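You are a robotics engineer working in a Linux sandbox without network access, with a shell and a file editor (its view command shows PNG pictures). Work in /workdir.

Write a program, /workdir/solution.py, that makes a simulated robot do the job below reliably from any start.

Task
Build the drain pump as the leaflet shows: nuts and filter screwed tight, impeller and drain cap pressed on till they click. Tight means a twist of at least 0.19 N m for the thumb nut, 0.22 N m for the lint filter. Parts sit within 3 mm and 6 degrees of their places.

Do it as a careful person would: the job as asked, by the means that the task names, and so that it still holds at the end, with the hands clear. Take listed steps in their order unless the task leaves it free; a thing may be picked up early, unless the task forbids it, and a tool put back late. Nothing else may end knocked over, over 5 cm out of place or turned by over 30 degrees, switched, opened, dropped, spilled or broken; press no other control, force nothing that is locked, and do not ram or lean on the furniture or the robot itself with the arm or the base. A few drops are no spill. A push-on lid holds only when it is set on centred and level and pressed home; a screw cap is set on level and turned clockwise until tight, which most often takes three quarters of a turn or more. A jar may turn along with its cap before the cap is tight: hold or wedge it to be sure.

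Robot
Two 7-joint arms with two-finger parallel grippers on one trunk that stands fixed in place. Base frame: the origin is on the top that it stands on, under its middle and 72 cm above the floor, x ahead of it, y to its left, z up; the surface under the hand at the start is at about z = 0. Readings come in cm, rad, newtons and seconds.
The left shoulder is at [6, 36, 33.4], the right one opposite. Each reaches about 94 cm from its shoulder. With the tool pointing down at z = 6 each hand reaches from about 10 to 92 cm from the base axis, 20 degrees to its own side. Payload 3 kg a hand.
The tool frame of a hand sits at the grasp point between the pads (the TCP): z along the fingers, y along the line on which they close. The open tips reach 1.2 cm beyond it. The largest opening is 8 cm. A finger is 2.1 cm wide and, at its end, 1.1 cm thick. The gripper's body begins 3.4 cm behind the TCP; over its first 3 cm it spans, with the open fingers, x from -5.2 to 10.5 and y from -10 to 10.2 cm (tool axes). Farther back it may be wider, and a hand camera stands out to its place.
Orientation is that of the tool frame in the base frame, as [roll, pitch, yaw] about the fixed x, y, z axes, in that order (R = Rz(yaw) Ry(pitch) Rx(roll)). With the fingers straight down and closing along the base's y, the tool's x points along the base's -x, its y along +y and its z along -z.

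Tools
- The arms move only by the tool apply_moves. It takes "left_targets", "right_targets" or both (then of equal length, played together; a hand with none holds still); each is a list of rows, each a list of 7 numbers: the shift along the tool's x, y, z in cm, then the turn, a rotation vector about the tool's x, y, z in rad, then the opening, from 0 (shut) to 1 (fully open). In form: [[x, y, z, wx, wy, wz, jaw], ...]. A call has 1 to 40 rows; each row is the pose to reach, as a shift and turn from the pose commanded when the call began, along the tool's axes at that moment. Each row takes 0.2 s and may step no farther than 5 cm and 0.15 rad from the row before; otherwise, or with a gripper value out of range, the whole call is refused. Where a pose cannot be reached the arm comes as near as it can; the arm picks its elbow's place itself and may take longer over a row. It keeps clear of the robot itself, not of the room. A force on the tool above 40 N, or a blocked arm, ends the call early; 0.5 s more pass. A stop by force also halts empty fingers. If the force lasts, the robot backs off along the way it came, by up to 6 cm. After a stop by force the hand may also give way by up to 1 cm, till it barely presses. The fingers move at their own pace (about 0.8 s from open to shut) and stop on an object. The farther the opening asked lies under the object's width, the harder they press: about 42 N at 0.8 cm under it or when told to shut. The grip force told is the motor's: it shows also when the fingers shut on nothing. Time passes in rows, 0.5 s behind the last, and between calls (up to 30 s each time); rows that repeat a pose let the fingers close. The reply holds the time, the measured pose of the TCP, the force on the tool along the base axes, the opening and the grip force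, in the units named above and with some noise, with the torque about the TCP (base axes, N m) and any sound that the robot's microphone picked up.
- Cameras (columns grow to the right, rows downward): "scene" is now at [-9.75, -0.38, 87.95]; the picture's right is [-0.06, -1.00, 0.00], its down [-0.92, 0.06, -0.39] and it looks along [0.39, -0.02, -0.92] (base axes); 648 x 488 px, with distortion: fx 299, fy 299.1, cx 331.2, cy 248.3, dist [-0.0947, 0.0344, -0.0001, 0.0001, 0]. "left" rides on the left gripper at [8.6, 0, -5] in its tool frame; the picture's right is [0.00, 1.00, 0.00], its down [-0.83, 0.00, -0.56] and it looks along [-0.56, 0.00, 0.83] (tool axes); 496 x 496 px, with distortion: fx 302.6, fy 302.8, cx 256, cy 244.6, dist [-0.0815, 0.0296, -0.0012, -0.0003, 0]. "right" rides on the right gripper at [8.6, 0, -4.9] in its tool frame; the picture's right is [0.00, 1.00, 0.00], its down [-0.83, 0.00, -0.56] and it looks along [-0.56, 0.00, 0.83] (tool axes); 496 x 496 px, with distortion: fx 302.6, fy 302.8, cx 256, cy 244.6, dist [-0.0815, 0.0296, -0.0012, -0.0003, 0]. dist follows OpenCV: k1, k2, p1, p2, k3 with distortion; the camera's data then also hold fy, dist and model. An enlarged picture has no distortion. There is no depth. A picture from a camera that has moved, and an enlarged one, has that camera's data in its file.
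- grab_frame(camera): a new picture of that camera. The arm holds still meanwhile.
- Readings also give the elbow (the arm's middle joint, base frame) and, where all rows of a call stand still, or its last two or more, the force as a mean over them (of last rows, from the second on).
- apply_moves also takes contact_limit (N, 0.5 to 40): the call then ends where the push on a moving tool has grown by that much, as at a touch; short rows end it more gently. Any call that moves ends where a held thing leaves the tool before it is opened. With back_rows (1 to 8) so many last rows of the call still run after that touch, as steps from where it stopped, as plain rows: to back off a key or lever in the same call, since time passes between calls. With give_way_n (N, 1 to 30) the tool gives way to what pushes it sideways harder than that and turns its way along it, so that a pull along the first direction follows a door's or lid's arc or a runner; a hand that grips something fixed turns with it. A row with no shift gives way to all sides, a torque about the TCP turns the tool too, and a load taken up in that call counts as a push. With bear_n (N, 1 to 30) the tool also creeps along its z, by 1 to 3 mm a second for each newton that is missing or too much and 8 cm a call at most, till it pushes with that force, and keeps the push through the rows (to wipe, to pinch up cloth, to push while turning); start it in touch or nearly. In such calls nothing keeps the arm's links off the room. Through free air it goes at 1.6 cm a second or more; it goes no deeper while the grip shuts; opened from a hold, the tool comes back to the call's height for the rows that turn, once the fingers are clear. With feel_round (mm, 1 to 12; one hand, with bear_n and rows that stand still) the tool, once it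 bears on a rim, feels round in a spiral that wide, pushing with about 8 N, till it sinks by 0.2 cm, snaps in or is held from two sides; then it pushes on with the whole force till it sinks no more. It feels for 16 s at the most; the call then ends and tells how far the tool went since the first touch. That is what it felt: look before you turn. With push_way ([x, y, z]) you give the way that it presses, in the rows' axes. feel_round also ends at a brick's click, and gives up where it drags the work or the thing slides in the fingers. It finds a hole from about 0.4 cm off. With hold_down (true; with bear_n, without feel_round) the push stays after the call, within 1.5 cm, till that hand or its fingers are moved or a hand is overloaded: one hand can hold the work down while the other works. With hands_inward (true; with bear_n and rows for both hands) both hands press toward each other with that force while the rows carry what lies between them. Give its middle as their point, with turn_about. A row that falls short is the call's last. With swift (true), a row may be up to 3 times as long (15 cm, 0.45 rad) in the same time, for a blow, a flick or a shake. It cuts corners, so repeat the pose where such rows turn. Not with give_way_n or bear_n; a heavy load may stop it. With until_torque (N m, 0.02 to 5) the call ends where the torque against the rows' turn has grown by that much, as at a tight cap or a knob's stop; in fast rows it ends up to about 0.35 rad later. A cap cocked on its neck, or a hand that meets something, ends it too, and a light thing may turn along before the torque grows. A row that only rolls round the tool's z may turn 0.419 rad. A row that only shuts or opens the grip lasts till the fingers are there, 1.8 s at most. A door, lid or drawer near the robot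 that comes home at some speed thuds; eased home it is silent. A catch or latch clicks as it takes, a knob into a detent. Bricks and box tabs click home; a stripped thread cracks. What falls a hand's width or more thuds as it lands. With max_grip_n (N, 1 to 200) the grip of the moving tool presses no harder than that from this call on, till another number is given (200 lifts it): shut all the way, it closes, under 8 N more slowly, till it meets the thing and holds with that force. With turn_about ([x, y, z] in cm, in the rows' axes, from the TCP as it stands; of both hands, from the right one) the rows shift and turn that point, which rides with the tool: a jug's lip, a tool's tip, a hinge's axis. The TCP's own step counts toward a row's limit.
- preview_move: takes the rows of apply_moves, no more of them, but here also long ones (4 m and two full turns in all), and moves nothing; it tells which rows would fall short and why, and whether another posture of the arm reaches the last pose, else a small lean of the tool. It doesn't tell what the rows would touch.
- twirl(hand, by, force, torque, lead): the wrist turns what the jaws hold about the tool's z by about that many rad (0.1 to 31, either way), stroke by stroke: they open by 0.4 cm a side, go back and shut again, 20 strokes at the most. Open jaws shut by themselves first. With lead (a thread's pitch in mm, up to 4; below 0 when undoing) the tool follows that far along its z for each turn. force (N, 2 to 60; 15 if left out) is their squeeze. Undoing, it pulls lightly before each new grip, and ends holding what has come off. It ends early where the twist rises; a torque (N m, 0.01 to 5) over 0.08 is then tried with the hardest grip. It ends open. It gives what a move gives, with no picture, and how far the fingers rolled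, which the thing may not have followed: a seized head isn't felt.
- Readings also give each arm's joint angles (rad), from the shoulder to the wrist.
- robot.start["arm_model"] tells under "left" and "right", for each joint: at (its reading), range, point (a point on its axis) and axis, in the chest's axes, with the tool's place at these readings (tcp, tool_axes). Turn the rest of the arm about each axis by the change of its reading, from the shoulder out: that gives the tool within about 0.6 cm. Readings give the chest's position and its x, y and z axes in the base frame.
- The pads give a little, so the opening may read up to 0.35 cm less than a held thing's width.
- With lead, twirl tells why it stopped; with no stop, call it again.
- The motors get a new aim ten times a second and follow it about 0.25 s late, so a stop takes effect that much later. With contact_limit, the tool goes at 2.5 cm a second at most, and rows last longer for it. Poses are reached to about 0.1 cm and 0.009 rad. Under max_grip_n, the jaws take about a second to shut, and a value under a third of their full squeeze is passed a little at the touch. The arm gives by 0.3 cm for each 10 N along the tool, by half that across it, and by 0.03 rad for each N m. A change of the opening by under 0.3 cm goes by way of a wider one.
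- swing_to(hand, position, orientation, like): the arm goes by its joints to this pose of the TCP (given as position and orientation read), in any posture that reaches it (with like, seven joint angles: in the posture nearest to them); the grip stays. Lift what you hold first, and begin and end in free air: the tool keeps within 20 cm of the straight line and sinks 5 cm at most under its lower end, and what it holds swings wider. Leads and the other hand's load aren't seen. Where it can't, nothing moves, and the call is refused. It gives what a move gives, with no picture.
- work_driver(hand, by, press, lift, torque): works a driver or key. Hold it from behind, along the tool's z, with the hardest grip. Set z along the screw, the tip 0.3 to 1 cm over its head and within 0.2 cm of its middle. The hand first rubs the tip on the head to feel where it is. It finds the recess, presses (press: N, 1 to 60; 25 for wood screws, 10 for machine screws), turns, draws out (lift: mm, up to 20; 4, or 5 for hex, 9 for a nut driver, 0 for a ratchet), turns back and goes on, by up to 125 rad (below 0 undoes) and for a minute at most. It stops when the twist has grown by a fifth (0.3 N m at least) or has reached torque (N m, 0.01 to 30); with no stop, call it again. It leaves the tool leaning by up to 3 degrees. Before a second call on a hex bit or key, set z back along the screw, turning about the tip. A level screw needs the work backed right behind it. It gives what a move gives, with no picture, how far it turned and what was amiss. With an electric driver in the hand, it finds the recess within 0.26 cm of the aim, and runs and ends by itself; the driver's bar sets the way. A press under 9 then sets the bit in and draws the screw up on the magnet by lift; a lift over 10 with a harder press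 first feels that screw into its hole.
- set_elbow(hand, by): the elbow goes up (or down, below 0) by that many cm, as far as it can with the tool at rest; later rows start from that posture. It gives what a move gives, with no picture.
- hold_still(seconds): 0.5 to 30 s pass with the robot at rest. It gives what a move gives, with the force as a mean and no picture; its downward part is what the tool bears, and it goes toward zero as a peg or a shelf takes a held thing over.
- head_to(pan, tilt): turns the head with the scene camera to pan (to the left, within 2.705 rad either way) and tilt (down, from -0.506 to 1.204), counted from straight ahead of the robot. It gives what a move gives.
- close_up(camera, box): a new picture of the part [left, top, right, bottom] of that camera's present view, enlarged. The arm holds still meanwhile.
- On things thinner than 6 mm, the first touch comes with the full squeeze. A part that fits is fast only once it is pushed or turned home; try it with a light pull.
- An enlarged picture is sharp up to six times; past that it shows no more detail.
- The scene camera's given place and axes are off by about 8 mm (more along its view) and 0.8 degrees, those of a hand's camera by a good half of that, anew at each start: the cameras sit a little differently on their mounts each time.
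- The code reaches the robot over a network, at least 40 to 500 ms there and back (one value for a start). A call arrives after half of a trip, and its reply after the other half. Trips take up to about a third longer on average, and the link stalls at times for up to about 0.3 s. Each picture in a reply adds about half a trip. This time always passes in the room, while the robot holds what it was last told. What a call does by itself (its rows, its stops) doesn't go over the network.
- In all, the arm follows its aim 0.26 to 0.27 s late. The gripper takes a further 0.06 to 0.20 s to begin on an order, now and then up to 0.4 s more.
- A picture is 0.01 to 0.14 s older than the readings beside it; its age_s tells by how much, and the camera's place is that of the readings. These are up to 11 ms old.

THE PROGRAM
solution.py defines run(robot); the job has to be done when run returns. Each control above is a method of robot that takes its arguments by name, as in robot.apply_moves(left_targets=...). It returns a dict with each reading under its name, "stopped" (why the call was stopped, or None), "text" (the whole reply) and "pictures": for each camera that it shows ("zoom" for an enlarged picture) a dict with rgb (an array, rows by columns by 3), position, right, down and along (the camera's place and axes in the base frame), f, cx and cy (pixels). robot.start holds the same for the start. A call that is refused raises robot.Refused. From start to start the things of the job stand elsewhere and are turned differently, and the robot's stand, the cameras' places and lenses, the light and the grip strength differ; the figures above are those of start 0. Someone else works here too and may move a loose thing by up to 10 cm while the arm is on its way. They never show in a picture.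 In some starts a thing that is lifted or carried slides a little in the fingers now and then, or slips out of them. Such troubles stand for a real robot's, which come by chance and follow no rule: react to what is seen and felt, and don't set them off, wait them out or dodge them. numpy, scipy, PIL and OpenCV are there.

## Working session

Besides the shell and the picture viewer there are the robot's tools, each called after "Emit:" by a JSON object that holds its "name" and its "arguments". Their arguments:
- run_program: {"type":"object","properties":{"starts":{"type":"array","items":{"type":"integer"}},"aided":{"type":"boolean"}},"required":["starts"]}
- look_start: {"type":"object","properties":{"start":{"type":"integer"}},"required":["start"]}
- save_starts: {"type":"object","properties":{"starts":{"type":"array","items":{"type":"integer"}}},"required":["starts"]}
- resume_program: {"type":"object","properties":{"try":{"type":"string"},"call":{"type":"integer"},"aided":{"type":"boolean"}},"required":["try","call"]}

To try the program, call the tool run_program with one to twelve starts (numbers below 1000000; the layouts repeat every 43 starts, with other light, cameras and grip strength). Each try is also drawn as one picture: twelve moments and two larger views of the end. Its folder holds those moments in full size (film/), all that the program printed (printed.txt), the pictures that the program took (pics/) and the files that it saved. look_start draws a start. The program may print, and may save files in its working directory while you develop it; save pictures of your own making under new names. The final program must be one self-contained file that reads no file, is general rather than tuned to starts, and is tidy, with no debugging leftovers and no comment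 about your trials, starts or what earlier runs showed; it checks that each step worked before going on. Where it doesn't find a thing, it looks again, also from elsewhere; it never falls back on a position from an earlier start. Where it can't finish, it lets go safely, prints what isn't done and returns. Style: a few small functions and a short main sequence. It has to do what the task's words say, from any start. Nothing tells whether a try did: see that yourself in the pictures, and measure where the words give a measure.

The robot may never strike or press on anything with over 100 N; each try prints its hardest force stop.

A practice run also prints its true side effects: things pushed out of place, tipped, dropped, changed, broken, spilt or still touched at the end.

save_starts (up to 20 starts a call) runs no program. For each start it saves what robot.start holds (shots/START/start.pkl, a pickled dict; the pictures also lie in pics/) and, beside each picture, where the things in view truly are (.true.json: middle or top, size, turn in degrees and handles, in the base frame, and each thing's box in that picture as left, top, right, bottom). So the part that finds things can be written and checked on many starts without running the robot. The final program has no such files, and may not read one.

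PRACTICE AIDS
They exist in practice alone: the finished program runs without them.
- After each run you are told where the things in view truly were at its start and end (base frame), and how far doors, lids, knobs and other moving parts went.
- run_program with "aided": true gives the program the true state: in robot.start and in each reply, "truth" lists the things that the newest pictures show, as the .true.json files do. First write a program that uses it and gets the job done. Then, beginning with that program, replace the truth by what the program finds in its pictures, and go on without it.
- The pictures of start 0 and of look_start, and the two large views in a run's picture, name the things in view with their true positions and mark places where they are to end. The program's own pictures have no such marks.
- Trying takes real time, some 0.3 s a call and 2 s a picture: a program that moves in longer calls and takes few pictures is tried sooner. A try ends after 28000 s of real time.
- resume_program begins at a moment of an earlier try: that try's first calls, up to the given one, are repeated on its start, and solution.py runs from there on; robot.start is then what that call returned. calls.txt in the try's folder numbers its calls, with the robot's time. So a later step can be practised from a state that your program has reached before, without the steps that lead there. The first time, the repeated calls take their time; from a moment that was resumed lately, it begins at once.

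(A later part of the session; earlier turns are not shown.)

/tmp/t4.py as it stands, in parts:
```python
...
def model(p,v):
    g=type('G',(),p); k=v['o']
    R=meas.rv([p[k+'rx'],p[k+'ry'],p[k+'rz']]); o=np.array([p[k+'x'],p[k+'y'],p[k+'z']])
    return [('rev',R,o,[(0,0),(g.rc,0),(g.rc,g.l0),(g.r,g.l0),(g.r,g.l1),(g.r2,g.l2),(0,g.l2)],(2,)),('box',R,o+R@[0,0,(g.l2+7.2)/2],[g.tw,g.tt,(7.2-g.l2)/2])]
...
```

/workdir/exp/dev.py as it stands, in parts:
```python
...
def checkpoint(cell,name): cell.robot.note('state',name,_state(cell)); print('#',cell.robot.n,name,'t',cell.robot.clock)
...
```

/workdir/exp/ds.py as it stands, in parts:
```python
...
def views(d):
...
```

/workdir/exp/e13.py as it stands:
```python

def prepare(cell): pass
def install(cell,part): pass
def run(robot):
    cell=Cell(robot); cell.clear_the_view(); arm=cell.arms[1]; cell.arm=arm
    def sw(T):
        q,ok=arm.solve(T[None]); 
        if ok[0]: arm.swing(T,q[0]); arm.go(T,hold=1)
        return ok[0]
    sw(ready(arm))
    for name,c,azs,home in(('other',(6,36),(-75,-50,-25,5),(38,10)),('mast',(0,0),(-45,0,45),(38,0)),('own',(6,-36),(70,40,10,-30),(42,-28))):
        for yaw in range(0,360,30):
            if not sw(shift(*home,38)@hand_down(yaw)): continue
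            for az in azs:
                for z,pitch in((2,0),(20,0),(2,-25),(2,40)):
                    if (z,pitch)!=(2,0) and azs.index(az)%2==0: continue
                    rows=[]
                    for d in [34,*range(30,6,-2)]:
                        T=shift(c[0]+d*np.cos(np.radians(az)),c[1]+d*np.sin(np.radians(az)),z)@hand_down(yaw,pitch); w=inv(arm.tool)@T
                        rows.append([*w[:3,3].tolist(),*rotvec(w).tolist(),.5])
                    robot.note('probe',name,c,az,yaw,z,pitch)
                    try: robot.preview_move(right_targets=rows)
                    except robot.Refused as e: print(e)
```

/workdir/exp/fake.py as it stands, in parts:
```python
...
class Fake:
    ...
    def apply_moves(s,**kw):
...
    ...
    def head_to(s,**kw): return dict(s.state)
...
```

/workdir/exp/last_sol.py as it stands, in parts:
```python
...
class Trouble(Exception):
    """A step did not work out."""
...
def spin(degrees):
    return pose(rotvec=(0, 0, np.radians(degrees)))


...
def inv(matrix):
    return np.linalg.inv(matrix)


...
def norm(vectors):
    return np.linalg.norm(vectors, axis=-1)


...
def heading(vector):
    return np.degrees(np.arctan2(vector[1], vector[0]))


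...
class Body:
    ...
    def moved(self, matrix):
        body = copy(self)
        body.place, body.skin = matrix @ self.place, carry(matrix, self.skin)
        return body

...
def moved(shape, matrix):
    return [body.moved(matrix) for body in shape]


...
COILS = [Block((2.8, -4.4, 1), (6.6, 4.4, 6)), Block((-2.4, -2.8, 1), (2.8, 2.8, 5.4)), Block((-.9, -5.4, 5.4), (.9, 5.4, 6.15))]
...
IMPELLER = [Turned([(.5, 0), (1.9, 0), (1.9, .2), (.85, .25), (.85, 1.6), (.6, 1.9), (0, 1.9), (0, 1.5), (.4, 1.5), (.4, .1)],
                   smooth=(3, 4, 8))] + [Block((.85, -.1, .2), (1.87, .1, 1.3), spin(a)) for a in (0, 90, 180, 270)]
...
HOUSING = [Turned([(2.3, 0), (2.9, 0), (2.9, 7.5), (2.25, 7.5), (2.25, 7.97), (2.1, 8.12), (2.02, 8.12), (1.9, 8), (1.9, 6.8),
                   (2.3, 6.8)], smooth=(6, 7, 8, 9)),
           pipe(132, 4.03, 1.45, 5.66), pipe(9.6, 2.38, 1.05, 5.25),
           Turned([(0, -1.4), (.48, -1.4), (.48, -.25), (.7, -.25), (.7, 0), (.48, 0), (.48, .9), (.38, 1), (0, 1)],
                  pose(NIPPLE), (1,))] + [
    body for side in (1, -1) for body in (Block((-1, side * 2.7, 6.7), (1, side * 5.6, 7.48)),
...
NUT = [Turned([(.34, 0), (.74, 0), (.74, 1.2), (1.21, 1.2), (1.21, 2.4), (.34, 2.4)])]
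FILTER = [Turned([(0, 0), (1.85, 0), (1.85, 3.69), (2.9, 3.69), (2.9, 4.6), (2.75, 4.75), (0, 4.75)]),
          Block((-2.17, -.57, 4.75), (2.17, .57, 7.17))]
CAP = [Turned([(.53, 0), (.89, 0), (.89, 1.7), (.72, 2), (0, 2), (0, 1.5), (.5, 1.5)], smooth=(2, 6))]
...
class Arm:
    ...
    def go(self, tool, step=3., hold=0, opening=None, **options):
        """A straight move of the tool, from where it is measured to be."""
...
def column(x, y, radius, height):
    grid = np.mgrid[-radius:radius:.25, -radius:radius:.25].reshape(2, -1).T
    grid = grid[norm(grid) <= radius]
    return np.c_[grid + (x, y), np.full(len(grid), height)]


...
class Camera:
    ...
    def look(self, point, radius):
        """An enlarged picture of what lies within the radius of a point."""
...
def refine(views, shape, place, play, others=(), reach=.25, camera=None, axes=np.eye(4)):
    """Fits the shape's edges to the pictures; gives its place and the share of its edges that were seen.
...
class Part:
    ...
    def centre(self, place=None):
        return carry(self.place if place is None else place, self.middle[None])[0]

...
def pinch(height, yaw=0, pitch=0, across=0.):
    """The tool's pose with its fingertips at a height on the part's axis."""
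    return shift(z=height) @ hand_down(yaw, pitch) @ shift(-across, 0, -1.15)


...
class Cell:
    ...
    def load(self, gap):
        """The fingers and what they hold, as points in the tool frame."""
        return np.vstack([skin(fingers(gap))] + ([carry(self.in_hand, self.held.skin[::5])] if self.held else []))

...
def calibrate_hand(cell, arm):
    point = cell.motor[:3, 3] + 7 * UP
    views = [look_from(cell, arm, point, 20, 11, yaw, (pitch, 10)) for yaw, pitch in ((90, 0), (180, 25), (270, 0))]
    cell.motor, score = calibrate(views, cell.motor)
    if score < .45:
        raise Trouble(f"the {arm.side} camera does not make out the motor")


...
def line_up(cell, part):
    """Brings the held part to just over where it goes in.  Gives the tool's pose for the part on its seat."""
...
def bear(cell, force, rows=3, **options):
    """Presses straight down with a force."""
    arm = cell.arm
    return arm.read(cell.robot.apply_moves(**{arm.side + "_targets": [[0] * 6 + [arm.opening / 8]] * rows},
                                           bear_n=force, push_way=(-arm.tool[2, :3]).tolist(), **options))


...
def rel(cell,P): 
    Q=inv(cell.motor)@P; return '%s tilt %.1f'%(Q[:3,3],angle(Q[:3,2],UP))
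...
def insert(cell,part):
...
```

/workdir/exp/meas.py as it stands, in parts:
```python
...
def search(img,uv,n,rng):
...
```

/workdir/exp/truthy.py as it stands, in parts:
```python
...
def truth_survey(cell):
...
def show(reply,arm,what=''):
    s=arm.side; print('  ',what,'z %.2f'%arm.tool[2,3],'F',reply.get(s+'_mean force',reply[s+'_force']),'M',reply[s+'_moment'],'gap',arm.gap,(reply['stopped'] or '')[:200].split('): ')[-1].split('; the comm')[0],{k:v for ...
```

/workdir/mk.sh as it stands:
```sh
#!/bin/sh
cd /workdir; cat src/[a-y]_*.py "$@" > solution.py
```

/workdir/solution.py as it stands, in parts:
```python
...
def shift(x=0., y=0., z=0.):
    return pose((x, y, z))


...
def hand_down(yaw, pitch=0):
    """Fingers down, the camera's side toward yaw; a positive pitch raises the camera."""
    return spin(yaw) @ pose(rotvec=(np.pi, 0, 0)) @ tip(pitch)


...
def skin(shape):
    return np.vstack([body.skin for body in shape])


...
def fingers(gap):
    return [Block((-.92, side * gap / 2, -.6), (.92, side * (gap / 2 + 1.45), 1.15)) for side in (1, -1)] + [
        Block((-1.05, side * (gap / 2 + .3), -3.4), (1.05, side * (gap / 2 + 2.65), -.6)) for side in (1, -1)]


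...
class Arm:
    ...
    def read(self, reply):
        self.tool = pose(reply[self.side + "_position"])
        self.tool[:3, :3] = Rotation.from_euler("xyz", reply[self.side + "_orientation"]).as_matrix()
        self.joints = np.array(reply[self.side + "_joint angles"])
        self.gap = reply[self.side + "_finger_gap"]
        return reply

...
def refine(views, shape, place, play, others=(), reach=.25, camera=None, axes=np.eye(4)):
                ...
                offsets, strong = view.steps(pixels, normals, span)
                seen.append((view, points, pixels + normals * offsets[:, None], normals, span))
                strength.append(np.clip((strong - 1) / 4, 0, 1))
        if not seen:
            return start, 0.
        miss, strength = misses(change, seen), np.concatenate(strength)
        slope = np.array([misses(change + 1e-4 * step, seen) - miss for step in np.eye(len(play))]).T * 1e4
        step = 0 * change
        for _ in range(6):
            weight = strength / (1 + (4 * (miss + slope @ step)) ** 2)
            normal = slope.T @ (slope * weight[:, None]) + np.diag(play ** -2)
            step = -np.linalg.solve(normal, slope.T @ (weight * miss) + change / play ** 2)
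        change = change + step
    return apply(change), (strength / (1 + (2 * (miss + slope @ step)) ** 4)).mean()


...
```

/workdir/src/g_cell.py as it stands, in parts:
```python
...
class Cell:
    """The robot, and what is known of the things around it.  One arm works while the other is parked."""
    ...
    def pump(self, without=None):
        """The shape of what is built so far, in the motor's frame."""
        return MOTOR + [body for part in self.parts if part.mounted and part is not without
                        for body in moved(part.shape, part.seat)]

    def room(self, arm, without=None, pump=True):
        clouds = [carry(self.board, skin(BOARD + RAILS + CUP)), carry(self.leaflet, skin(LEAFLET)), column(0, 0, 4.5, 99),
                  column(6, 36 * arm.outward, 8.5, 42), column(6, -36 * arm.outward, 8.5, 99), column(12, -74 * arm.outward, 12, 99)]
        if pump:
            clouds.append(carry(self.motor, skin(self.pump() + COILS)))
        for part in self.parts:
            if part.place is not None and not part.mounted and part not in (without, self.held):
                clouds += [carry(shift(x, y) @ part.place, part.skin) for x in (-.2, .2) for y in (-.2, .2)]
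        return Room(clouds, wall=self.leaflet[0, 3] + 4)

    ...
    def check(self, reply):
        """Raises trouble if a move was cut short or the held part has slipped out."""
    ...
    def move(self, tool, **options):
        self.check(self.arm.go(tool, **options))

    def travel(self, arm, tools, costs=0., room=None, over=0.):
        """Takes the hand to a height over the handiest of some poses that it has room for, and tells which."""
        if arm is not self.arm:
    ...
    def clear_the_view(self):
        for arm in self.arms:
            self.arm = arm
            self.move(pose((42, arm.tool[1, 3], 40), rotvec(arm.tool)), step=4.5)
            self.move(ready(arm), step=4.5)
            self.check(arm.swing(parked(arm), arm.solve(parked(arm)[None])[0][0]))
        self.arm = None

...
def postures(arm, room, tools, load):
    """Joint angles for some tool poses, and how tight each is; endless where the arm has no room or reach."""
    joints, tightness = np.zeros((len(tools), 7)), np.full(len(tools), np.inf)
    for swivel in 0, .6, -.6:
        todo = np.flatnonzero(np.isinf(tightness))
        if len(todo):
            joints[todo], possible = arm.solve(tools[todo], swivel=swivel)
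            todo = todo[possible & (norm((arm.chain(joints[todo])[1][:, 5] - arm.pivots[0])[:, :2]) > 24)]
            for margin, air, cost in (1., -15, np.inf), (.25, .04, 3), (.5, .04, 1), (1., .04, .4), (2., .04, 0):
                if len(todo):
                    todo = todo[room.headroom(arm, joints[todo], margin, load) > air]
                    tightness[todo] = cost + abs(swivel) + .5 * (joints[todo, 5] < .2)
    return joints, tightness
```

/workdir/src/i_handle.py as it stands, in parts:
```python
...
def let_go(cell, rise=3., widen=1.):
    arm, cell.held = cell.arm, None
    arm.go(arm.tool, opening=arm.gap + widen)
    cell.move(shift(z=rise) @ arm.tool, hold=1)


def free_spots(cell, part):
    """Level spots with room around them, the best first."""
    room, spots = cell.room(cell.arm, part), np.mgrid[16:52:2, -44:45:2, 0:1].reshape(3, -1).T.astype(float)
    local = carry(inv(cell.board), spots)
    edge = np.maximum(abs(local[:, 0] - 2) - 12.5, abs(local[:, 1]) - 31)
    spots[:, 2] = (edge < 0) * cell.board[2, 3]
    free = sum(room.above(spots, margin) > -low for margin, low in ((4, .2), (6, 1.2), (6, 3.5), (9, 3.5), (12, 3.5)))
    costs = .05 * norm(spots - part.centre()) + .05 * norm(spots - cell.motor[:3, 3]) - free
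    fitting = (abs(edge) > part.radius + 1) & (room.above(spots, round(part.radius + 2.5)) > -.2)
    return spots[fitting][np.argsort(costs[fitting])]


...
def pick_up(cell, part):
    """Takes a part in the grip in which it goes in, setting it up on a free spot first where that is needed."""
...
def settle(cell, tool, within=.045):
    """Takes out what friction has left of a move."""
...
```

```bash
cd /workdir && python3 - <<'E'
import pickle,re,collections
L=pickle.load(open('runs/025_start1/log.pkl','rb'))
R=collections.defaultdict(list); ex=0
for i,e in enumerate(L):
    if e[0]=='note' and e[1][0]=='probe':
        _,name,c,az,yaw,z,pitch=e[1]; r=L[i+1][2]
        t=r.get('right hand would fall short','') or r.get('refused','')
        if t and ex<3: print({k:v for k,v in r.items() if k!='text' and k!='pictures'}); ex+=1
        m=re.search(r'\(row (\d+): ([^;]*); short by ([\d.]+) cm',t)
        D=[34,*range(30,6,-2)]
        R[name,z,pitch,az].append('%3d:%s'%(yaw, '  -  ' if not m else '%4.1f%s'%(D[int(m[1])-1]+float(m[3]),'b' if 'body' in m[2] else 'j' if 'joint' in m[2] else '?')))
for k in sorted(R): print(k,' '.join(R[k]))
E
```

```text
{'stopped': None, 'right hand would fall short': "row 7, 8, 9, 10, 11, 12, 13 (row 7: the arm would meet the robot's body; short by 0.9 cm and 0.0 rad; no clear posture reaches the last pose from here)"}
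{'stopped': None, 'right hand would fall short': "row 8, 9, 10, 11, 12, 13 (row 8: the arm would meet the robot's body; short by 1.6 cm and 0.0 rad; no clear posture reaches the last pose from here)"}
{'stopped': None, 'right hand would fall short': 'row 7, 8, 9, 10, 11, 12, 13 (row 7: the arm would meet the other arm; short by 1.2 cm and 0.0 rad; no clear posture reaches the last pose from here)'}
('mast', 2, -25, 0)   0:  -    30:  -    60:11.0b 150:21.8b 180:18.4b 210:14.0b 240:16.3b 270:15.0b 300:10.8b 330:  -  
('mast', 2, 0, -45)   0:19.3b  30:44.1j  60:45.7b 150:18.7b 180:18.9b 210:32.7b 240:18.5b 270:18.6b 300:18.7b 330:29.9b
('mast', 2, 0, 0)   0: 8.5b  30: 9.9b  60:12.7b 150: 9.8b 180:14.5b 210:10.2b 240:13.6b 270:14.5b 300:13.4b 330:10.4b
('mast', 2, 0, 45)   0:11.8b  30: 8.9b  60: 8.9b 150:33.4b 180:11.6b 210:13.9b 240:32.9b 270:11.6b 300:13.9b 330:13.9b
('mast', 2, 40, 0)   0:20.2b  30:16.4b  60:17.2b 150:  -   180:  -   210:  -   240:10.5b 270:14.9b 300:18.6b 330:16.9b
('mast', 20, 0, 0)   0:  -    30:  -    60:  -   150:  -   180: 9.3b 210:  -   240:  -   270: 9.3b 300:  -   330:  -  
('other', 2, -25, -50)   0:17.5b  30:20.5b  60:22.1b 150:22.1b 180:22.5b 210:21.9b 240:19.9b 270:15.9b 300:13.5b 330:13.8b
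('other', 2, -25, 5)   0:42.8?  30:46.4?  60:47.9? 150:39.2? 180:29.0b 210:24.9b 240:22.2b 270:21.4b 300:19.7b 330:37.3?
('other', 2, 0, -75)   0:20.9b  30:21.0b  60:19.4b 150:19.2b 180:21.3b 210:21.3b 240:19.2b 270:16.5b 300:16.7b 330:19.2b
('other', 2, 0, -50)   0:19.6b  30:21.1b  60:21.1b 150:20.6b 180:19.8b 210:21.5b 240:20.9b 270:19.2b 300:16.4b 330:16.9b
('other', 2, 0, -25)   0:17.2b  30:19.8b  60:21.0b 150:21.2b 180:20.3b 210:20.1b 240:21.2b 270:20.9b 300:18.6b 330:16.8?
('other', 2, 0, 5)   0:37.2?  30:37.3?  60:37.5? 150:37.3? 180:37.3? 210:37.5? 240:37.2? 270:37.4? 300:37.3? 330:37.4?
('other', 2, 40, -50)   0:23.6b  30:21.4b  60:19.7b 150:14.9b 180:16.2b 210:20.3b 240:22.7? 270:23.5b 300:26.6b 330:25.7b
('other', 2, 40, 5)   0:32.0b  30:24.4b  60:23.0b 150:37.8? 180:45.7? 210:50.9? 240:52.4? 270:52.4? 300:52.5? 330:40.9?
('other', 20, 0, -50)   0:21.2?  30:22.0?  60:20.4? 150:19.0? 180:21.2? 210:22.0? 240:20.1? 270:18.1? 300:18.6? 330:19.5?
('other', 20, 0, 5)   0:36.3?  30:36.3?  60:36.4? 150:36.3? 180:36.4? 210:36.4? 240:36.2? 270:36.3? 300:36.3? 330:36.4?
('own', 2, -25, -30)   0:18.6j  30:18.9j  90:21.9b 120:22.9b 150:24.0b 180:20.8b 210:21.8b 240:20.5b 270:18.2b 300:15.4j 330:17.3j
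('own', 2, -25, 40)   0:15.9j  30:16.5j  90:17.6b 120:20.7b 150:22.2b 180:30.5b 210:24.9b 240:22.9b 270:22.5b 300:21.8b 330:20.0b
('own', 2, 0, -30)   0:17.6b  30:20.1b  90:21.2j 120:21.2j 150:21.2j 180:18.5b 210:21.2j 240:21.2j 270:21.2j 300:17.4b 330:15.6b
('own', 2, 0, 10)   0:16.2b  30:16.9b  90:21.1j 120:20.7b 150:18.4b 180:21.1j 210:21.1j 240:21.1j 270:21.1j 300:21.1j 330:18.8b
('own', 2, 0, 40)   0:19.0b  30:24.9b  90:19.6b 120:21.1j 150:21.0b 180:18.6b 210:21.4b 240:20.6b 270:19.6b 300:21.3b 330:21.1j
('own', 2, 0, 70)   0:21.2j  30:19.2b  90:17.1b 120:19.6b 150:21.2j 180:20.9b 210:18.9b 240:21.3b 270:20.8b 300:19.5b 330:21.3b
('own', 2, 40, -30)   0:57.7b  30:55.1b  90:16.9b 120:14.1b 150:14.0b 180:14.0b 210:18.0b 240:20.3b 270:22.8b 300:23.6j 330:51.3j
('own', 2, 40, 40)   0:23.6b  30:52.4b  90:23.8b 120:21.4b 150:19.4b 180:14.3b 210:14.9b 240:14.7b 270:16.0b 300:20.8b 330:22.8b
('own', 20, 0, -30)   0:25.7b  30:25.7b  90:24.2j 120:24.2j 150:24.3j 180:24.3j 210:25.9b 240:25.9b 270:24.3j 300:26.0b 330:26.0b
('own', 20, 0, 40)   0:24.4j  30:26.1j  90:24.4j 120:24.5j 150:24.5j 180:24.4j 210:24.5j 240:24.3j 270:24.4j 300:24.5j 330:24.4j
```

```bash
cd /workdir && cat exp/fake.py exp/fk1.py; cat > exp/t9.py <<'E'
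import pickle,re,collections,sys
sys.path.insert(0,'exp')
exec(open('/workdir/solution.py').read().split('def prepare')[0])
L=pickle.load(open('runs/025_start1/log.pkl','rb'))
class R: start=pickle.load(open('shots/1/start.pkl','rb'))
cell=Cell(R); arm=cell.arms[1]; cell.board=cell.motor=shift(200,0,1); cell.leaflet=shift(80,0,0); room=cell.room(arm)
print(np.round(arm.pivots,1),np.round(arm.limits,2))
Rr=collections.defaultdict(list)
for i,e in enumerate(L):
    if e[0]=='note' and e[1][0]=='probe':
        _,name,c,az,yaw,z,pitch=e[1]; r=L[i+1][2]
        t=r.get('right hand would fall short','')
        m=re.search(r'\(row (\d+): ([^;]*); short by ([\d.]+) cm',t); D=[34,*range(30,6,-2)]
        d=D[int(m[1])-1]+float(m[3]) if m else 8
        ds=np.arange(8,40,.5); T=np.array([shift(c[0]+x*np.cos(np.radians(az)),c[1]+x*np.sin(np.radians(az)),z)@hand_down(yaw,pitch) for x in ds])
        ok=np.isfinite(postures(arm,room,T,skin(fingers(4)))[1]); mine=ds[ok.argmax()] if ok.any() else 99
        Rr[name,z,pitch,az].append('%3d:%4.0f/%2.0f%s'%(yaw,d,mine,'!' if mine<d else ' '))
for k in sorted(Rr): print('%-22s'%str(k),''.join(Rr[k]))
E
sed -i 's/column(6, 36 \* arm.outward, 8.5, 42), column(6, -36 \* arm.outward, 8.5, 99)/column(6, 36 * arm.outward, 11.3, 42), column(6, -36 * arm.outward, 11.8, 99)/' src/g_cell.py; ./mk.sh exp/e13.py; python3 exp/t9.py
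```

```text
"""kinematic fake robot for offline checks: python3 exp/fake.py LAYOUT"""
import sys,pickle,json,glob,numpy as np
from scipy.spatial.transform import Rotation
G={}; exec(compile(open('solution.py').read(),'solution.py','exec'),G)
class Fake:
    class Refused(Exception): pass
    def __init__(s,n):
        s.start=pickle.load(open(f'shots/{n}/start.pkl','rb')); s.state={k:v for k,v in s.start.items() if k not in('pictures','arm_model')}
        d=json.load(open(f'shots/{n}/pics/000_scene.true.json')); s.truth=d if isinstance(d,list) else d['things']
        s.arms={k:G['Arm'](s,k) for k in('left','right')}
    def put(s,k,T,q,dt):
        a=s.arms[k]; a.tool,a.joints=T,q; s.state['clock']+=dt
        s.state.update({k+'_position':T[:3,3].tolist(),k+'_orientation':Rotation.from_matrix(T[:3,:3]).as_euler('xyz').tolist(),k+'_joint angles':list(q)}); return dict(s.state,stopped=None)
    def swing_to(s,hand,position,orientation,like):
        T=G['pose'](position,Rotation.from_euler('xyz',orientation).as_rotvec()); return s.put(hand,T,np.array(like),1+np.abs(np.array(like)-s.arms[hand].joints).max()*1.4)
    def apply_moves(s,**kw):
        k='left' if 'left_targets' in kw else 'right'; rows=kw[k+'_targets']; r=rows[-1]; a=s.arms[k]; s.state[k+"_finger_gap"]=max(8*r[6],1); T=a.tool@G['pose'](r[:3],r[3:6])
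        return s.put(k,T,s.ik(a,T),.7+.2*len(rows))
    def ik(s,a,T):
        q,ok=a.solve(T[None],a.joints)
        if not ok[0] and (G['norm'](a.chain(q)[0][0,:3,3]-T[:3,3])>.3 or (q[0]<a.limits[:,0]).any() or (q[0]>a.limits[:,1]).any()): print('!! row unreachable',a.side,T[:3,3],q)
        return q[0]
    def head_to(s,**kw): return dict(s.state)
    def grab_frame(s,camera): return dict(pictures={camera:s.start['pictures'][camera]},truth=s.truth)
    def close_up(s,camera,box): return dict(pictures={'zoom':s.start['pictures'][camera]},truth=s.truth)
if __name__=='__main__':
    for n in sys.argv[1:]: print('layout',n); G['run'](Fake(n))
import sys; sys.argv=['x']; exec(open('/workdir/exp/fake.py').read())
G['calibrate']=lambda v,m:(m,1); G['locate']=lambda *a:1; G['refine']=lambda v,s,p,*a,**k:(p,1)
G['Cell'].check=lambda s,r:None
f=Fake(1)
if G['_RESUME']:
    f.state.update(G['_RESUME']['reading']); [a.read(f.state) for a in f.arms.values()]
G['run'](f)
[[  6.  -36.   33.4]
 [  6.  -36.   33.4]
 [ -1.  -37.6  64.2]
 [  6.6 -34.8  66. ]
 [ 40.5 -22.6  50.5]
 [ 40.5 -22.6  50.5]
 [ 48.8 -19.7  39.8]] [[-2.86  2.86]
 [-1.73  1.73]
 [-2.86  2.86]
 [ 0.1   3.04]
 [-2.86  2.86]
 [-0.58  3.12]
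 [-3.65  2.08]]
('mast', 2, -25, 0)      0:   8/ 8  30:   8/ 9  60:  11/14 150:  22/30 180:  18/19 210:  14/20 240:  16/35 270:  15/25 300:  11/14 330:   8/10 
('mast', 2, 0, -45)      0:  19/99  30:  44/99  60:  46/99 150:  19/99 180:  19/99 210:  33/99 240:  18/99 270:  19/99 300:  19/99 330:  30/99 
('mast', 2, 0, 0)        0:   8/11  30:  10/12  60:  13/16 150:  10/14 180:  14/16 210:  10/14 240:  14/16 270:  14/16 300:  13/16 330:  10/13 
('mast', 2, 0, 45)       0:  12/14  30:   9/12  60:   9/12 150:  33/99 180:  12/14 210:  14/16 240:  33/16!270:  12/14 300:  14/16 330:  14/16 
('mast', 2, 40, 0)       0:  20/24  30:  16/22  60:  17/99 150:   8/10 180:   8/10 210:   8/10 240:  10/12 270:  15/16 300:  19/18!330:  17/22 
('mast', 20, 0, 0)       0:   8/11  30:   8/12  60:   8/16 150:   8/14 180:   9/16 210:   8/14 240:   8/16 270:   9/16 300:   8/16 330:   8/13 
('other', 2, -25, -50)   0:  18/20  30:  20/24  60:  22/25 150:  22/99 180:  22/99 210:  22/35 240:  20/24 270:  16/18 300:  14/16 330:  14/16 
('other', 2, -25, 5)     0:  43/16! 30:  46/99  60:  48/99 150:  39/99 180:  29/26!210:  25/26 240:  22/26 270:  21/24 300:  20/22 330:  37/18!
('other', 2, 0, -75)     0:  21/24  30:  21/24  60:  19/22 150:  19/34 180:  21/24 210:  21/24 240:  19/22 270:  16/19 300:  17/19 330:  19/22 
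('other', 2, 0, -50)     0:  20/22  30:  21/24  60:  21/24 150:  21/24 180:  20/22 210:  22/24 240:  21/24 270:  19/22 300:  16/20 330:  17/20 
('other', 2, 0, -25)     0:  17/20  30:  20/23  60:  21/24 150:  21/24 180:  20/23 210:  20/23 240:  21/24 270:  21/24 300:  19/22 330:  17/19 
('other', 2, 0, 5)       0:  37/18! 30:  37/20! 60:  38/23!150:  37/22!180:  37/24!210:  38/23!240:  37/23!270:  37/24!300:  37/24!330:  37/22!
('other', 2, 40, -50)    0:  24/26  30:  21/24  60:  20/22 150:  15/18 180:  16/20 210:  20/23 240:  23/26 270:  24/27 300:  27/33 330:  26/31 
('other', 2, 40, 5)      0:  32/31! 30:  24/30  60:  23/26 150:  38/18!180:  46/99 210:  51/99 240:  52/99 270:  52/99 300:  52/99 330:  41/99 
('other', 20, 0, -50)    0:  21/22  30:  22/24  60:  20/24 150:  19/24 180:  21/22 210:  22/24 240:  20/24 270:  18/22 300:  19/20 330:  20/20 
('other', 20, 0, 5)      0:  36/18! 30:  36/20! 60:  36/23!150:  36/22!180:  36/24!210:  36/23!240:  36/23!270:  36/24!300:  36/24!330:  36/22!
('own', 2, -25, -30)     0:  19/23  30:  19/24  90:  22/25 120:  23/25 150:  24/99 180:  21/38 210:  22/25 240:  20/25 270:  18/24 300:  15/23 330:  17/23 
('own', 2, -25, 40)      0:  16/23  30:  16/23  90:  18/24 120:  21/24 150:  22/24 180:  30/27!210:  25/99 240:  23/99 270:  22/25 300:  22/24 330:  20/24 
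('own', 2, 0, -30)       0:  18/38  30:  20/38  90:  21/33 120:  21/33 150:  21/33 180:  18/33 210:  21/33 240:  21/33 270:  21/33 300:  17/33 330:  16/33 
('own', 2, 0, 10)        0:  16/33  30:  17/33  90:  21/33 120:  21/33 150:  18/33 180:  21/33 210:  21/33 240:  21/33 270:  21/33 300:  21/33 330:  19/33 
('own', 2, 0, 40)        0:  19/33  30:  25/33  90:  20/99 120:  21/33 150:  21/33 180:  19/33 210:  21/33 240:  21/33 270:  20/33 300:  21/33 330:  21/33 
('own', 2, 0, 70)        0:  21/33  30:  19/33  90:  17/33 120:  20/99 150:  21/33 180:  21/33 210:  19/33 240:  21/33 270:  21/33 300:  20/33 330:  21/33 
('own', 2, 40, -30)      0:  58/30! 30:  55/26! 90:  17/20 120:  14/18 150:  14/18 180:  14/18 210:  18/20 240:  20/23 270:  23/26 300:  24/30 330:  51/99 
('own', 2, 40, 40)       0:  24/28  30:  52/99  90:  24/27 120:  21/24 150:  19/22 180:  14/18 210:  15/18 240:  15/18 270:  16/18 300:  21/22 330:  23/26 
('own', 20, 0, -30)      0:  26/33  30:  26/32  90:  24/32 120:  24/32 150:  24/32 180:  24/32 210:  26/32 240:  26/32 270:  24/32 300:  26/32 330:  26/32 
('own', 20, 0, 40)       0:  24/32  30:  26/32  90:  24/99 120:  24/33 150:  24/32 180:  24/32 210:  24/32 240:  24/32 270:  24/32 300:  24/32 330:  24/32 
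```

```bash
cd /workdir
python3 - <<'E'
import re
p='src/g_cell.py'; s=open(p).read()
s=s.replace("column(6, 36 * arm.outward, 11.3, 42), column(6, -36 * arm.outward, 11.8, 99)","column(6, 36 * arm.outward, 10.5, 42), column(6, -36 * arm.outward, 10.5, 99)")
s=s.replace("[:, :2]) > 24)]","[:, :2]) > 22)]")
s=s.replace('''        self.check(self.arm.go(tool, **options))
''','''        self.check(self.arm.go(tool, **options))
        if norm((self.arm.tool - tool)[:3, 3]) > .8:
            raise Trouble(f"the {self.arm.side} arm falls short")
''')
open(p,'w').write(s)
p='src/i_handle.py'; s=open(p).read()
s=s.replace("    fitting = (abs(edge)","    costs += .2 * (34 - norm(abs(spots[:, :2]) - (6, 36))).clip(0)\n    fitting = (abs(edge)")
open(p,'w').write(s)
E
./mk.sh exp/e13.py; python3 exp/t9.py | grep -v "2, 0, 5\|20, 0, 5"| tail -26
cat > exp/p4.py <<'E'
def sits(cell,part):
    arm=cell.arm; cam=cell.cameras[arm]; seat=cell.motor@part.seat; c=part.centre(seat); views=[cam.look(c,part.radius+2)]
    cell.move(shift(z=7)@arm.tool,hold=1); views.append(cam.look(c,part.radius+2))
    P,s=refine(views,part.shape,seat@spin(heading((inv(seat)@part.place)[:3,0])),[.3,.3,.5,.05,.05,.3*(part.period>1)],moved(cell.pump()+COILS,cell.motor),.5); print('   sits %.2f'%s,rel(cell,P))
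def press(cell,part,top,yaws):
    arm=cell.arm; arm.opening=0
    T=[cell.motor@part.seat@shift(z=top)@pinch(0,*y) for y in yaws]; k=cell.travel(arm,shift(z=6)@np.array(T)); cell.move(shift(z=1.6)@T[k],hold=1); settle(cell,shift(z=1.6)@T[k])
    r=arm.go(T[k],step=.25,hold=1,contact_limit=3); show(r,arm,'touch %.2f'%(arm.tool[2,3]-T[k][2,3]))
    for f in(5,10,15,20,28): r=bear(cell,f,5); show(r,arm,'press %d %.2f'%(f,arm.tool[2,3]-T[k][2,3]))
    arm.opening=3; cell.move(shift(z=3)@arm.tool,hold=1); sits(cell,part)
def stroke(cell,turn,step,**o):
    arm=cell.arm; n=int(abs(turn)/step)+1
    return arm.read(cell.robot.apply_moves(**{arm.side+'_targets':[[0,0,0,0,0,turn*(i+1)/n,arm.opening/8] for i in range(n)]},**o))
def insert(cell,part):
    arm=cell.arm; seat=line_up(cell,part); over=lambda: arm.tool[2,3]-seat[2,3]
    r=arm.go(shift(z=part.drop-.05)@seat,step=.25,hold=1,contact_limit=4); show(r,arm,'down %.2f'%over()); print('   at',rel(cell,arm.tool@cell.in_hand))
    if over()>max(part.drop,part.mouth-.5)+.15:
        r=bear(cell,5,feel_round=3); show(r,arm,'felt %.2f'%over()); print('   at',rel(cell,arm.tool@cell.in_hand))
    cell.cameras[arm].look(part.centre(arm.tool@cell.in_hand),part.radius+1.5); part.place=arm.tool@cell.in_hand
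    checkpoint(cell,part.name+' on')
    if part.shape is HOUSING:
        for f in(5,10,15): r=bear(cell,f,5); show(r,arm,'press %d %.2f'%(f,over()))
    if part.shape is CAP:
        for f in(5,10,15,20,28): r=bear(cell,f,5); show(r,arm,'press %d %.2f'%(f,over()))
    if part.shape is NUT:
        for k in range(5):
            r=arm.read(cell.robot.twirl(hand=arm.side,by=12,force=15,torque=.25,lead=1)); show(r,arm,'twirl %.2f'%over()); print({k:v for k,v in r.items() if k.startswith(arm.side) and '_' not in k})
            cell.cameras[arm].look(part.centre(cell.motor@part.seat),5)
            if 'twist' in (r['stopped'] or '')+str([v for k,v in r.items() if k not in('text','pictures')]): break
    if part.shape is FILTER:
        for k in range(4):
            if arm.joints[6]*np.sign(arm.axes[6]@arm.rest_tool[:3,2])>-1: pass
            print('   q7',arm.joints[6])
            for j in range(3):
                r=stroke(cell,np.pi/3,.15,bear_n=6,until_torque=.26); show(r,arm,'turn %.2f'%over())
                if r['stopped']: break
            if r['stopped']: break
            arm.go(arm.tool,opening=5.4); stroke(cell,-np.pi,.4); arm.go(arm.tool,opening=0); print('   gap',arm.gap)
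    part.place=arm.tool@cell.in_hand
    let_go(cell); sits(cell,part)
    if part.shape is IMPELLER: press(cell,part,1.9,[(y,) for y in part.yaws])
    part.mounted=True
def prepare(cell):
    cell.clear_the_view(); truth_survey(cell)
    for arm in cell.arms[::-1]: calibrate_hand(cell,arm); print(arm.side,cell.motor[:3,3])
def install(cell,part):
    if not cell.held: pick_up(cell,part); checkpoint(cell,part.name+' held')
    insert(cell,part)
def run(robot):
    cell=Cell(robot); prepare(cell)
    for part in cell.parts[:6]: install(cell,part)
    checkpoint(cell,'end')
E
python3 exp/res.py 024 impeller; ./mk.sh exp/truthy.py exp/p4.py exp/state.py exp/dev.py; timeout 500 python3 exp/fk1.py | cut -c1-150 | tail -70
```

```text
 [-0.58  3.12]
 [-3.65  2.08]]
('mast', 2, -25, 0)      0:   8/ 8  30:   8/ 9  60:  11/14 150:  22/30 180:  18/19 210:  14/18 240:  16/35 270:  15/25 300:  11/14 330:   8/10 
('mast', 2, 0, -45)      0:  19/99  30:  44/99  60:  46/99 150:  19/99 180:  19/99 210:  33/99 240:  18/99 270:  19/99 300:  19/99 330:  30/99 
('mast', 2, 0, 0)        0:   8/11  30:  10/12  60:  13/16 150:  10/14 180:  14/16 210:  10/14 240:  14/16 270:  14/16 300:  13/16 330:  10/13 
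('mast', 2, 0, 45)       0:  12/14  30:   9/12  60:   9/12 150:  33/26!180:  12/14 210:  14/16 240:  33/16!270:  12/14 300:  14/16 330:  14/16 
('mast', 2, 40, 0)       0:  20/24  30:  16/22  60:  17/99 150:   8/10 180:   8/10 210:   8/10 240:  10/12 270:  15/16 300:  19/18!330:  17/22 
('mast', 20, 0, 0)       0:   8/11  30:   8/12  60:   8/16 150:   8/14 180:   9/16 210:   8/14 240:   8/16 270:   9/16 300:   8/16 330:   8/13 
('other', 2, -25, -50)   0:  18/19  30:  20/22  60:  22/24 150:  22/99 180:  22/99 210:  22/35 240:  20/24 270:  16/17 300:  14/15 330:  14/15 
('other', 2, -25, 5)     0:  43/14! 30:  46/99  60:  48/99 150:  39/99 180:  29/25!210:  25/24!240:  22/24 270:  21/23 300:  20/21 330:  37/16!
('other', 2, 0, -75)     0:  21/22  30:  21/22  60:  19/20 150:  19/34 180:  21/22 210:  21/22 240:  19/21 270:  16/18 300:  17/18 330:  19/20 
('other', 2, 0, -50)     0:  20/21  30:  21/22  60:  21/22 150:  21/22 180:  20/21 210:  22/23 240:  21/22 270:  19/20 300:  16/18 330:  17/18 
('other', 2, 0, -25)     0:  17/18  30:  20/22  60:  21/22 150:  21/23 180:  20/22 210:  20/22 240:  21/23 270:  21/22 300:  19/20 330:  17/18 
('other', 2, 40, -50)    0:  24/25  30:  21/22  60:  20/21 150:  15/16 180:  16/18 210:  20/22 240:  23/24 270:  24/25 300:  27/32 330:  26/30 
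('other', 2, 40, 5)      0:  32/30! 30:  24/28  60:  23/25 150:  38/16!180:  46/99 210:  51/99 240:  52/99 270:  52/99 300:  52/99 330:  41/99 
('other', 20, 0, -50)    0:  21/21! 30:  22/22  60:  20/22 150:  19/22 180:  21/21!210:  22/23 240:  20/22 270:  18/20 300:  19/18!330:  20/18!
('own', 2, -25, -30)     0:  19/21  30:  19/21  90:  22/24 120:  23/24 150:  24/99 180:  21/38 210:  22/24 240:  20/22 270:  18/21 300:  15/21 330:  17/22 
('own', 2, -25, 40)      0:  16/22  30:  16/21  90:  18/21 120:  21/23 150:  22/24 180:  30/27!210:  25/99 240:  23/99 270:  22/24 300:  22/23 330:  20/22 
('own', 2, 0, -30)       0:  18/38  30:  20/38  90:  21/31 120:  21/31 150:  21/31 180:  18/31 210:  21/31 240:  21/31 270:  21/31 300:  17/31 330:  16/31 
('own', 2, 0, 10)        0:  16/31  30:  17/31  90:  21/31 120:  21/31 150:  18/31 180:  21/31 210:  21/31 240:  21/31 270:  21/31 300:  21/31 330:  19/31 
('own', 2, 0, 40)        0:  19/31  30:  25/31  90:  20/99 120:  21/31 150:  21/31 180:  19/31 210:  21/31 240:  21/31 270:  20/31 300:  21/31 330:  21/31 
('own', 2, 0, 70)        0:  21/31  30:  19/31  90:  17/31 120:  20/99 150:  21/31 180:  21/31 210:  19/31 240:  21/31 270:  21/31 300:  20/31 330:  21/31 
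('own', 2, 40, -30)      0:  58/30! 30:  55/25! 90:  17/20 120:  14/16 150:  14/16 180:  14/16 210:  18/20 240:  20/22 270:  23/24 300:  24/30 330:  51/99 
('own', 2, 40, 40)       0:  24/26  30:  52/99  90:  24/25 120:  21/22 150:  19/21 180:  14/16 210:  15/16 240:  15/16 270:  16/18 300:  21/22 330:  23/24 
('own', 20, 0, -30)      0:  26/32  30:  26/32  90:  24/32 120:  24/32 150:  24/32 180:  24/32 210:  26/32 240:  26/32 270:  24/32 300:  26/32 330:  26/32 
('own', 20, 0, 40)       0:  24/32  30:  26/32  90:  24/99 120:  24/32 150:  24/32 180:  24/32 210:  24/32 240:  24/32 270:  24/32 300:  24/32 330:  24/32 
024_start1 call 135
# 135 impeller t 0
   far 1.00 [21.7 11.6  2. ] 0.00011459665254114654
   near 1.00 [21.7 11.6  2. ] 0.00011459665254114654 False
   gap 1 3.8
   far 1.00 [ 24.   -10.     1.95] 0.00011459347208369784
   near 1.00 [ 24.   -10.     1.95] 0.00011459347208369784 True
   gap 1 2.1
# 165 impeller held t 288.99474996968803
   held 1.00 [ 0.  0. -0.] [0. 0. 0.]
   motor 1.00 [0. 0. 0.] -0.52
   guide 1.00 [-0.   0.   2.2]
   motor 1.00 [0. 0. 0.] -0.52
   guide 1.00 [-0.   0.   2.2]
   down 0.65 z 11.83 F [-0.2, -0.7, 0.3] M [-0.01, 0.0, -0.02] gap 1  {}
                                  ~~~~~~~~^^^^^^^^^^^
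  File "solution.py", line 1030, in install
    insert(cell,part)
    ~~~~~~^^^^^^^^^^^
  File "solution.py", line 998, in insert
    r=arm.go(shift(z=part.drop-.05)@seat,step=.25,hold=1,contact_limit=4); show(r,arm,'down %.2f'%over()); print('   at',rel(cell,arm.tool@cell.in_han
                                                                                                                         ^^^
NameError: name 'rel' is not defined

calls 174 clock 299.50874876671037 real 26 cpu 29
```

```bash
cd /workdir && sed -i 's/column(6, -36 \* arm.outward, 10.5, 99)/column(6, -36 * arm.outward, 11, 99)/' src/g_cell.py && head -2 exp/p3.py >> exp/truthy.py && sed -i 's/parts\[:6\]/parts[:11]/' exp/p4.py && ./mk.sh exp/truthy.py exp/p4.py exp/state.py exp/dev.py; cat >> exp/fk1.py <<'E'
E
python3 - <<'E'
p='/workdir/exp/fake.py'; s=open(p).read()
s=s.replace("    def head_to(","    def twirl(s,**kw): return dict(s.state,stopped='twist')\n    def hold_still(s,**kw): return dict(s.state,stopped=None)\n    def head_to(")
open(p,'w').write(s)
E
timeout 550 python3 exp/fk1.py | cut -c1-150 | grep -v "motor\|guide\|press\|held 1\| at \|sits" | tail -70
```

```text
{"right joints allow a turn about the tool's z of": [2.793, -2.793]}
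# 275 right nut t 396.0096664142337
   far 1.00 [19.1 -1.6  1.2] 0.00011459347208369784
   near 1.00 [19.1 -1.6  1.2] 0.00011459347208369784 True
   gap 1 2.45
# 286 right nut held t 406.7242047573998
   down -0.05 z 17.58 F [-0.2, -0.7, 0.3] M [-0.01, 0.0, -0.02] gap 1  {}
# 296 right nut on t 415.84906027218125
   twirl -0.05 z 17.58 F [-0.2, -0.7, 0.3] M [-0.01, 0.0, -0.02] gap 1 twist {}
{"right joints allow a turn about the tool's z of": [2.793, -2.793]}
# 303 green seal t 419.34906027218125
   far 1.00 [40.9 37.   2. ] 0.00011459665254114654
   near 1.00 [40.9 37.   2. ] 0.00011459665254114654 True
   gap 1 5.8
# 319 green seal held t 439.74892334565646
   down -0.05 z 16.13 F [0.3, 0.1, 0.1] M [0.0, -0.01, 0.02] gap 1  {}
# 329 green seal on t 449.3772545039082
# 334 filter t 452.8772545039082
   far 1.00 [ 38.8 -17.1   4.6] 0.00011459665254114654
   near 1.00 [ 38.8 -17.1   4.6] 0.00011459665254114654 True
   gap 1 1.14
# 343 filter held t 461.983278125375
   down -0.05 z 19.06 F [0.3, 0.1, 0.1] M [0.0, -0.01, 0.02] gap 1  {}
# 353 filter on t 474.37818926413365
   q7 -0.8027415293631252
   turn -0.05 z 19.06 F [0.3, 0.1, 0.1] M [0.0, -0.01, 0.02] gap 1  {}
   turn -0.05 z 19.06 F [0.3, 0.1, 0.1] M [0.0, -0.01, 0.02] gap 1  {}
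!! row unreachable left [30.45 11.96 19.06] [[ 0.78 -0.37  0.    2.88 -0.    0.63 -3.94]]
   turn -0.05 z 19.06 F [0.3, 0.1, 0.1] M [0.0, -0.01, 0.02] gap 1  {}
!! row unreachable left [30.45 11.96 19.06] [[ 0.78 -0.37  0.    2.88 -0.    0.63 -3.94]]
   gap 1
   q7 -0.8029693314969907
   turn -0.05 z 19.06 F [0.3, 0.1, 0.1] M [0.0, -0.01, 0.02] gap 1  {}
   turn -0.05 z 19.06 F [0.3, 0.1, 0.1] M [0.0, -0.01, 0.02] gap 1  {}
!! row unreachable left [30.45 11.96 19.06] [[ 0.78 -0.37  0.    2.88  0.    0.63 -3.94]]
   turn -0.05 z 19.06 F [0.3, 0.1, 0.1] M [0.0, -0.01, 0.02] gap 1  {}
!! row unreachable left [30.45 11.96 19.06] [[ 0.78 -0.37  0.    2.88  0.    0.63 -3.94]]
   gap 1
   q7 -0.8031971373241491
   turn -0.05 z 19.06 F [0.3, 0.1, 0.1] M [0.0, -0.01, 0.02] gap 1  {}
   turn -0.05 z 19.06 F [0.3, 0.1, 0.1] M [0.0, -0.01, 0.02] gap 1  {}
!! row unreachable left [30.45 11.96 19.06] [[ 0.78 -0.37  0.    2.88  0.    0.63 -3.94]]
   turn -0.05 z 19.06 F [0.3, 0.1, 0.1] M [0.0, -0.01, 0.02] gap 1  {}
!! row unreachable left [30.45 11.96 19.06] [[ 0.78 -0.37  0.    2.88  0.    0.63 -3.94]]
!! row unreachable left [30.45 11.96 19.06] [[ 0.78 -0.37  0.    2.88  0.    0.63 -7.09]]
!! row unreachable left [30.45 11.96 19.06] [[ 0.78 -0.37  0.    2.88  0.    0.63 -7.09]]
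   gap 1
   q7 -7.086154348916346
!! row unreachable left [30.45 11.96 19.06] [[ 0.78 -0.37  0.    2.88  0.    0.63 -8.13]]
   turn -0.05 z 19.06 F [0.3, 0.1, 0.1] M [0.0, -0.01, 0.02] gap 1  {}
!! row unreachable left [30.45 11.96 19.06] [[ 0.78 -0.37  0.    2.88  0.    0.63 -9.18]]
   turn -0.05 z 19.06 F [0.3, 0.1, 0.1] M [0.0, -0.01, 0.02] gap 1  {}
!! row unreachable left [30.45 11.96 19.06] [[  0.78  -0.37   0.     2.88   0.     0.63 -10.23]]
   turn -0.05 z 19.06 F [0.3, 0.1, 0.1] M [0.0, -0.01, 0.02] gap 1  {}
!! row unreachable left [30.45 11.96 19.06] [[  0.78  -0.37   0.     2.88   0.     0.63 -10.23]]
!! row unreachable left [30.45 11.96 19.06] [[  0.78  -0.37   0.     2.88  -0.     0.63 -13.37]]
!! row unreachable left [30.45 11.96 19.06] [[  0.78  -0.37   0.     2.88  -0.     0.63 -13.37]]
   gap 1
!! row unreachable left [30.45 11.96 19.06] [[  0.78  -0.37   0.     2.88  -0.     0.63 -13.37]]
!! row unreachable left [30.45 11.96 22.06] [[  0.78  -0.46   0.     2.86  -0.     0.75 -13.37]]
!! row unreachable left [30.45 11.96 29.06] [[  0.78  -0.6    0.     2.76  -0.     0.99 -13.37]]
# 382 drain cap t 519.6781892641337
   far 1.00 [ 26.9 -21.5   1. ] 0.00011459665254114654
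   near 1.00 [ 26.9 -21.5   1. ] 0.00011459665254114654 True
   gap 1 1.8
# 394 drain cap held t 548.7214736628688
   down -0.05 z 12.94 F [0.3, 0.1, 0.1] M [0.0, -0.01, 0.02] gap 1  {}
# 404 drain cap on t 558.7083917925681
# 414 end t 570.9083917925683
calls 414 clock 570.9083917925683 real 42 cpu 48
```

```bash
cd /workdir && python3 - <<'E'
p='exp/p4.py'; s=open(p).read()
s=s.replace("""            if arm.joints[6]*np.sign(arm.axes[6]@arm.rest_tool[:3,2])>-1: pass
""","").replace("""            for j in range(3):
                r=stroke(cell,np.pi/3,""","""            way=max(.1,arm.joints[6]+3.3)
            for j in range(3):
                r=stroke(cell,way/3,""").replace("range(4):\n            print('   q7","range(6):\n            print('   q7")
open(p,'w').write(s)
E
./mk.sh exp/truthy.py exp/p4.py exp/state.py exp/dev.py; python3 -c "compile(open('solution.py').read(),'s','exec')"
```

```text
(no output)
```

Emit:
{"name": "resume_program", "arguments": {"try": "024_start1", "call": 135}}

```text
start 1: the program ran to its end; ended at 381 s after 65 calls; force stops 0; side effects: none; picture: runs/026_start1/film.png
truly, at the start (base frame, cm): magnet rotor middle [27.8, -6.4, 4.5], turned -141.0 degrees; brass bearing middle [18.4, 6.1, 0.8], turned -108.0 degrees; shaft seal middle [18.9, 23.9, 0.5], turned -71.0 degrees; red housing seal middle [33.5, 33.5, 2.0], turned -90.0 degrees; pump housing middle [38.2, -4.0, 5.1], turned -90.0 degrees; green filter seal middle [40.9, 37.0, 2.0], turned -90.0 degrees; thumb nut middle [30.0, 0.1, 2.2], turned 71.0 degrees; thumb nut middle [19.1, -1.6, 1.2], turned 121.0 degrees; impeller middle [21.7, 11.6, 2.0], turned 5.0 degrees; lint filter middle [38.8, -17.1, 4.6], turned -19.0 degrees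; drain cap middle [26.9, -21.5, 1.0], turned -135.0 degrees; pump leaflet middle [60.7, 2.1, 13.3], turned -90.0 degrees; pump motor middle [31.7, 12.0, 8.7], turned -90.0 degrees; blue work board middle [32.5, 12.0, 1.0], turned -90.0 degrees
truly, at the end (base frame, cm): brass bearing middle [30.5, 12.1, 7.4], turned -36.0 degrees; shaft seal middle [23.4, 20.6, 1.5], turned -98.0 degrees; red housing seal middle [33.5, 33.5, 2.0], turned -90.0 degrees; pump housing middle [38.3, -4.0, 5.1], turned -90.0 degrees; green filter seal middle [40.9, 37.0, 2.0], turned -90.0 degrees; thumb nut middle [30.0, 0.1, 2.2], turned 71.0 degrees; thumb nut middle [19.1, -1.6, 1.2], turned 121.0 degrees; impeller middle [30.5, 12.0, 10.1], turned -58.0 degrees; lint filter middle [38.8, -17.1, 4.6], turned -19.0 degrees; drain cap middle [26.9, -21.5, 1.0], turned -135.0 degrees; pump motor middle [31.7, 12.0, 8.7], turned -90.0 degrees; blue work board middle [32.5, 12.0, 1.0], turned -90.0 degrees; pump leaflet middle [60.7, 2.1, 13.3], turned -90.0 degrees
# 135 impeller t 0
   far 0.85 [21.66 11.57  1.95] 0.00011459665254114654
   near 0.82 [21.67 11.58  1.95] 0.00011459665254114654 False
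   gap 3.66 3.8
   far 0.83 [ 23.95 -10.11   1.95] 0.00011459665254114654
   near 0.82 [ 23.94 -10.13   1.95] 0.00011459665254114654 True
   gap 2.2 2.1
# 167 impeller held t 331.7
   held 0.79 [-0.03 -0.   -0.1 ] [-0.15  1.24  0.69]
   motor 0.52 [ 0.05  0.   -0.  ] -0.41
   guide 0.51 [-0.04 -0.1   2.2 ]
   motor 0.51 [-0.02 -0.    0.  ] -0.39
   guide 0.52 [-0.03 -0.11  2.2 ]
   down 0.64 z 11.75 F [-0.5, -1.2, -1.4] M [0.0, -0.02, 0.02] gap 2.19  {}
   at [ 0.   -0.11  8.74] tilt 0.1
# 180 impeller on t 349.7
   sits 0.87 [0.01 0.01 8.32] tilt 0.5
   touch 0.18 z 12.36 F [-0.7, 0.5, 0.9] M [0.0, 0.02, 0.02] gap 0.0  {}
   press 5 0.09 z 12.27 F [-0.27, 0.17, 4.14] M [0.01, 0.03, 0.02] gap 0.0  {'heard': 'snap'}
   press 10 0.07 z 12.25 F [-0.84, -0.4, 9.12] M [-0.01, 0.01, 0.04] gap 0.0  {}
   press 15 0.06 z 12.24 F [-1.48, -1.8, 14.32] M [-0.06, 0.08, -0.01] gap 0.0  {}
   press 20 0.06 z 12.24 F [-1.82, -3.65, 19.87] M [-0.12, 0.05, -0.03] gap 0.0  {}
   press 28 0.05 z 12.23 F [-2.97, -5.34, 27.16] M [-0.17, 0.05, -0.01] gap 0.0  {}
n.py", line 1025, in insert
    if part.shape is IMPELLER: press(cell,part,1.9,[(y,) for y in part.yaws])
                               ~~~~~^^^^^^^^^^^^^^^^^^^^^^^^^^^^^^^^^^^^^^^^^
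  File "solution.py", line 994, in press
    arm.opening=3; cell.move(shift(z=3)@arm.tool,hold=1); sits(cell,part)
                   ~~~~~~~~~^^^^^^^^^^^^^^^^^^^^^^^^^^^^
  File "solution.py", line 634, in move
    raise Trouble(f"the {self.arm.side} arm falls short")
<run_path>.Trouble: the right arm falls short

calls 200 clock 380.7 real 198 cpu 31
```

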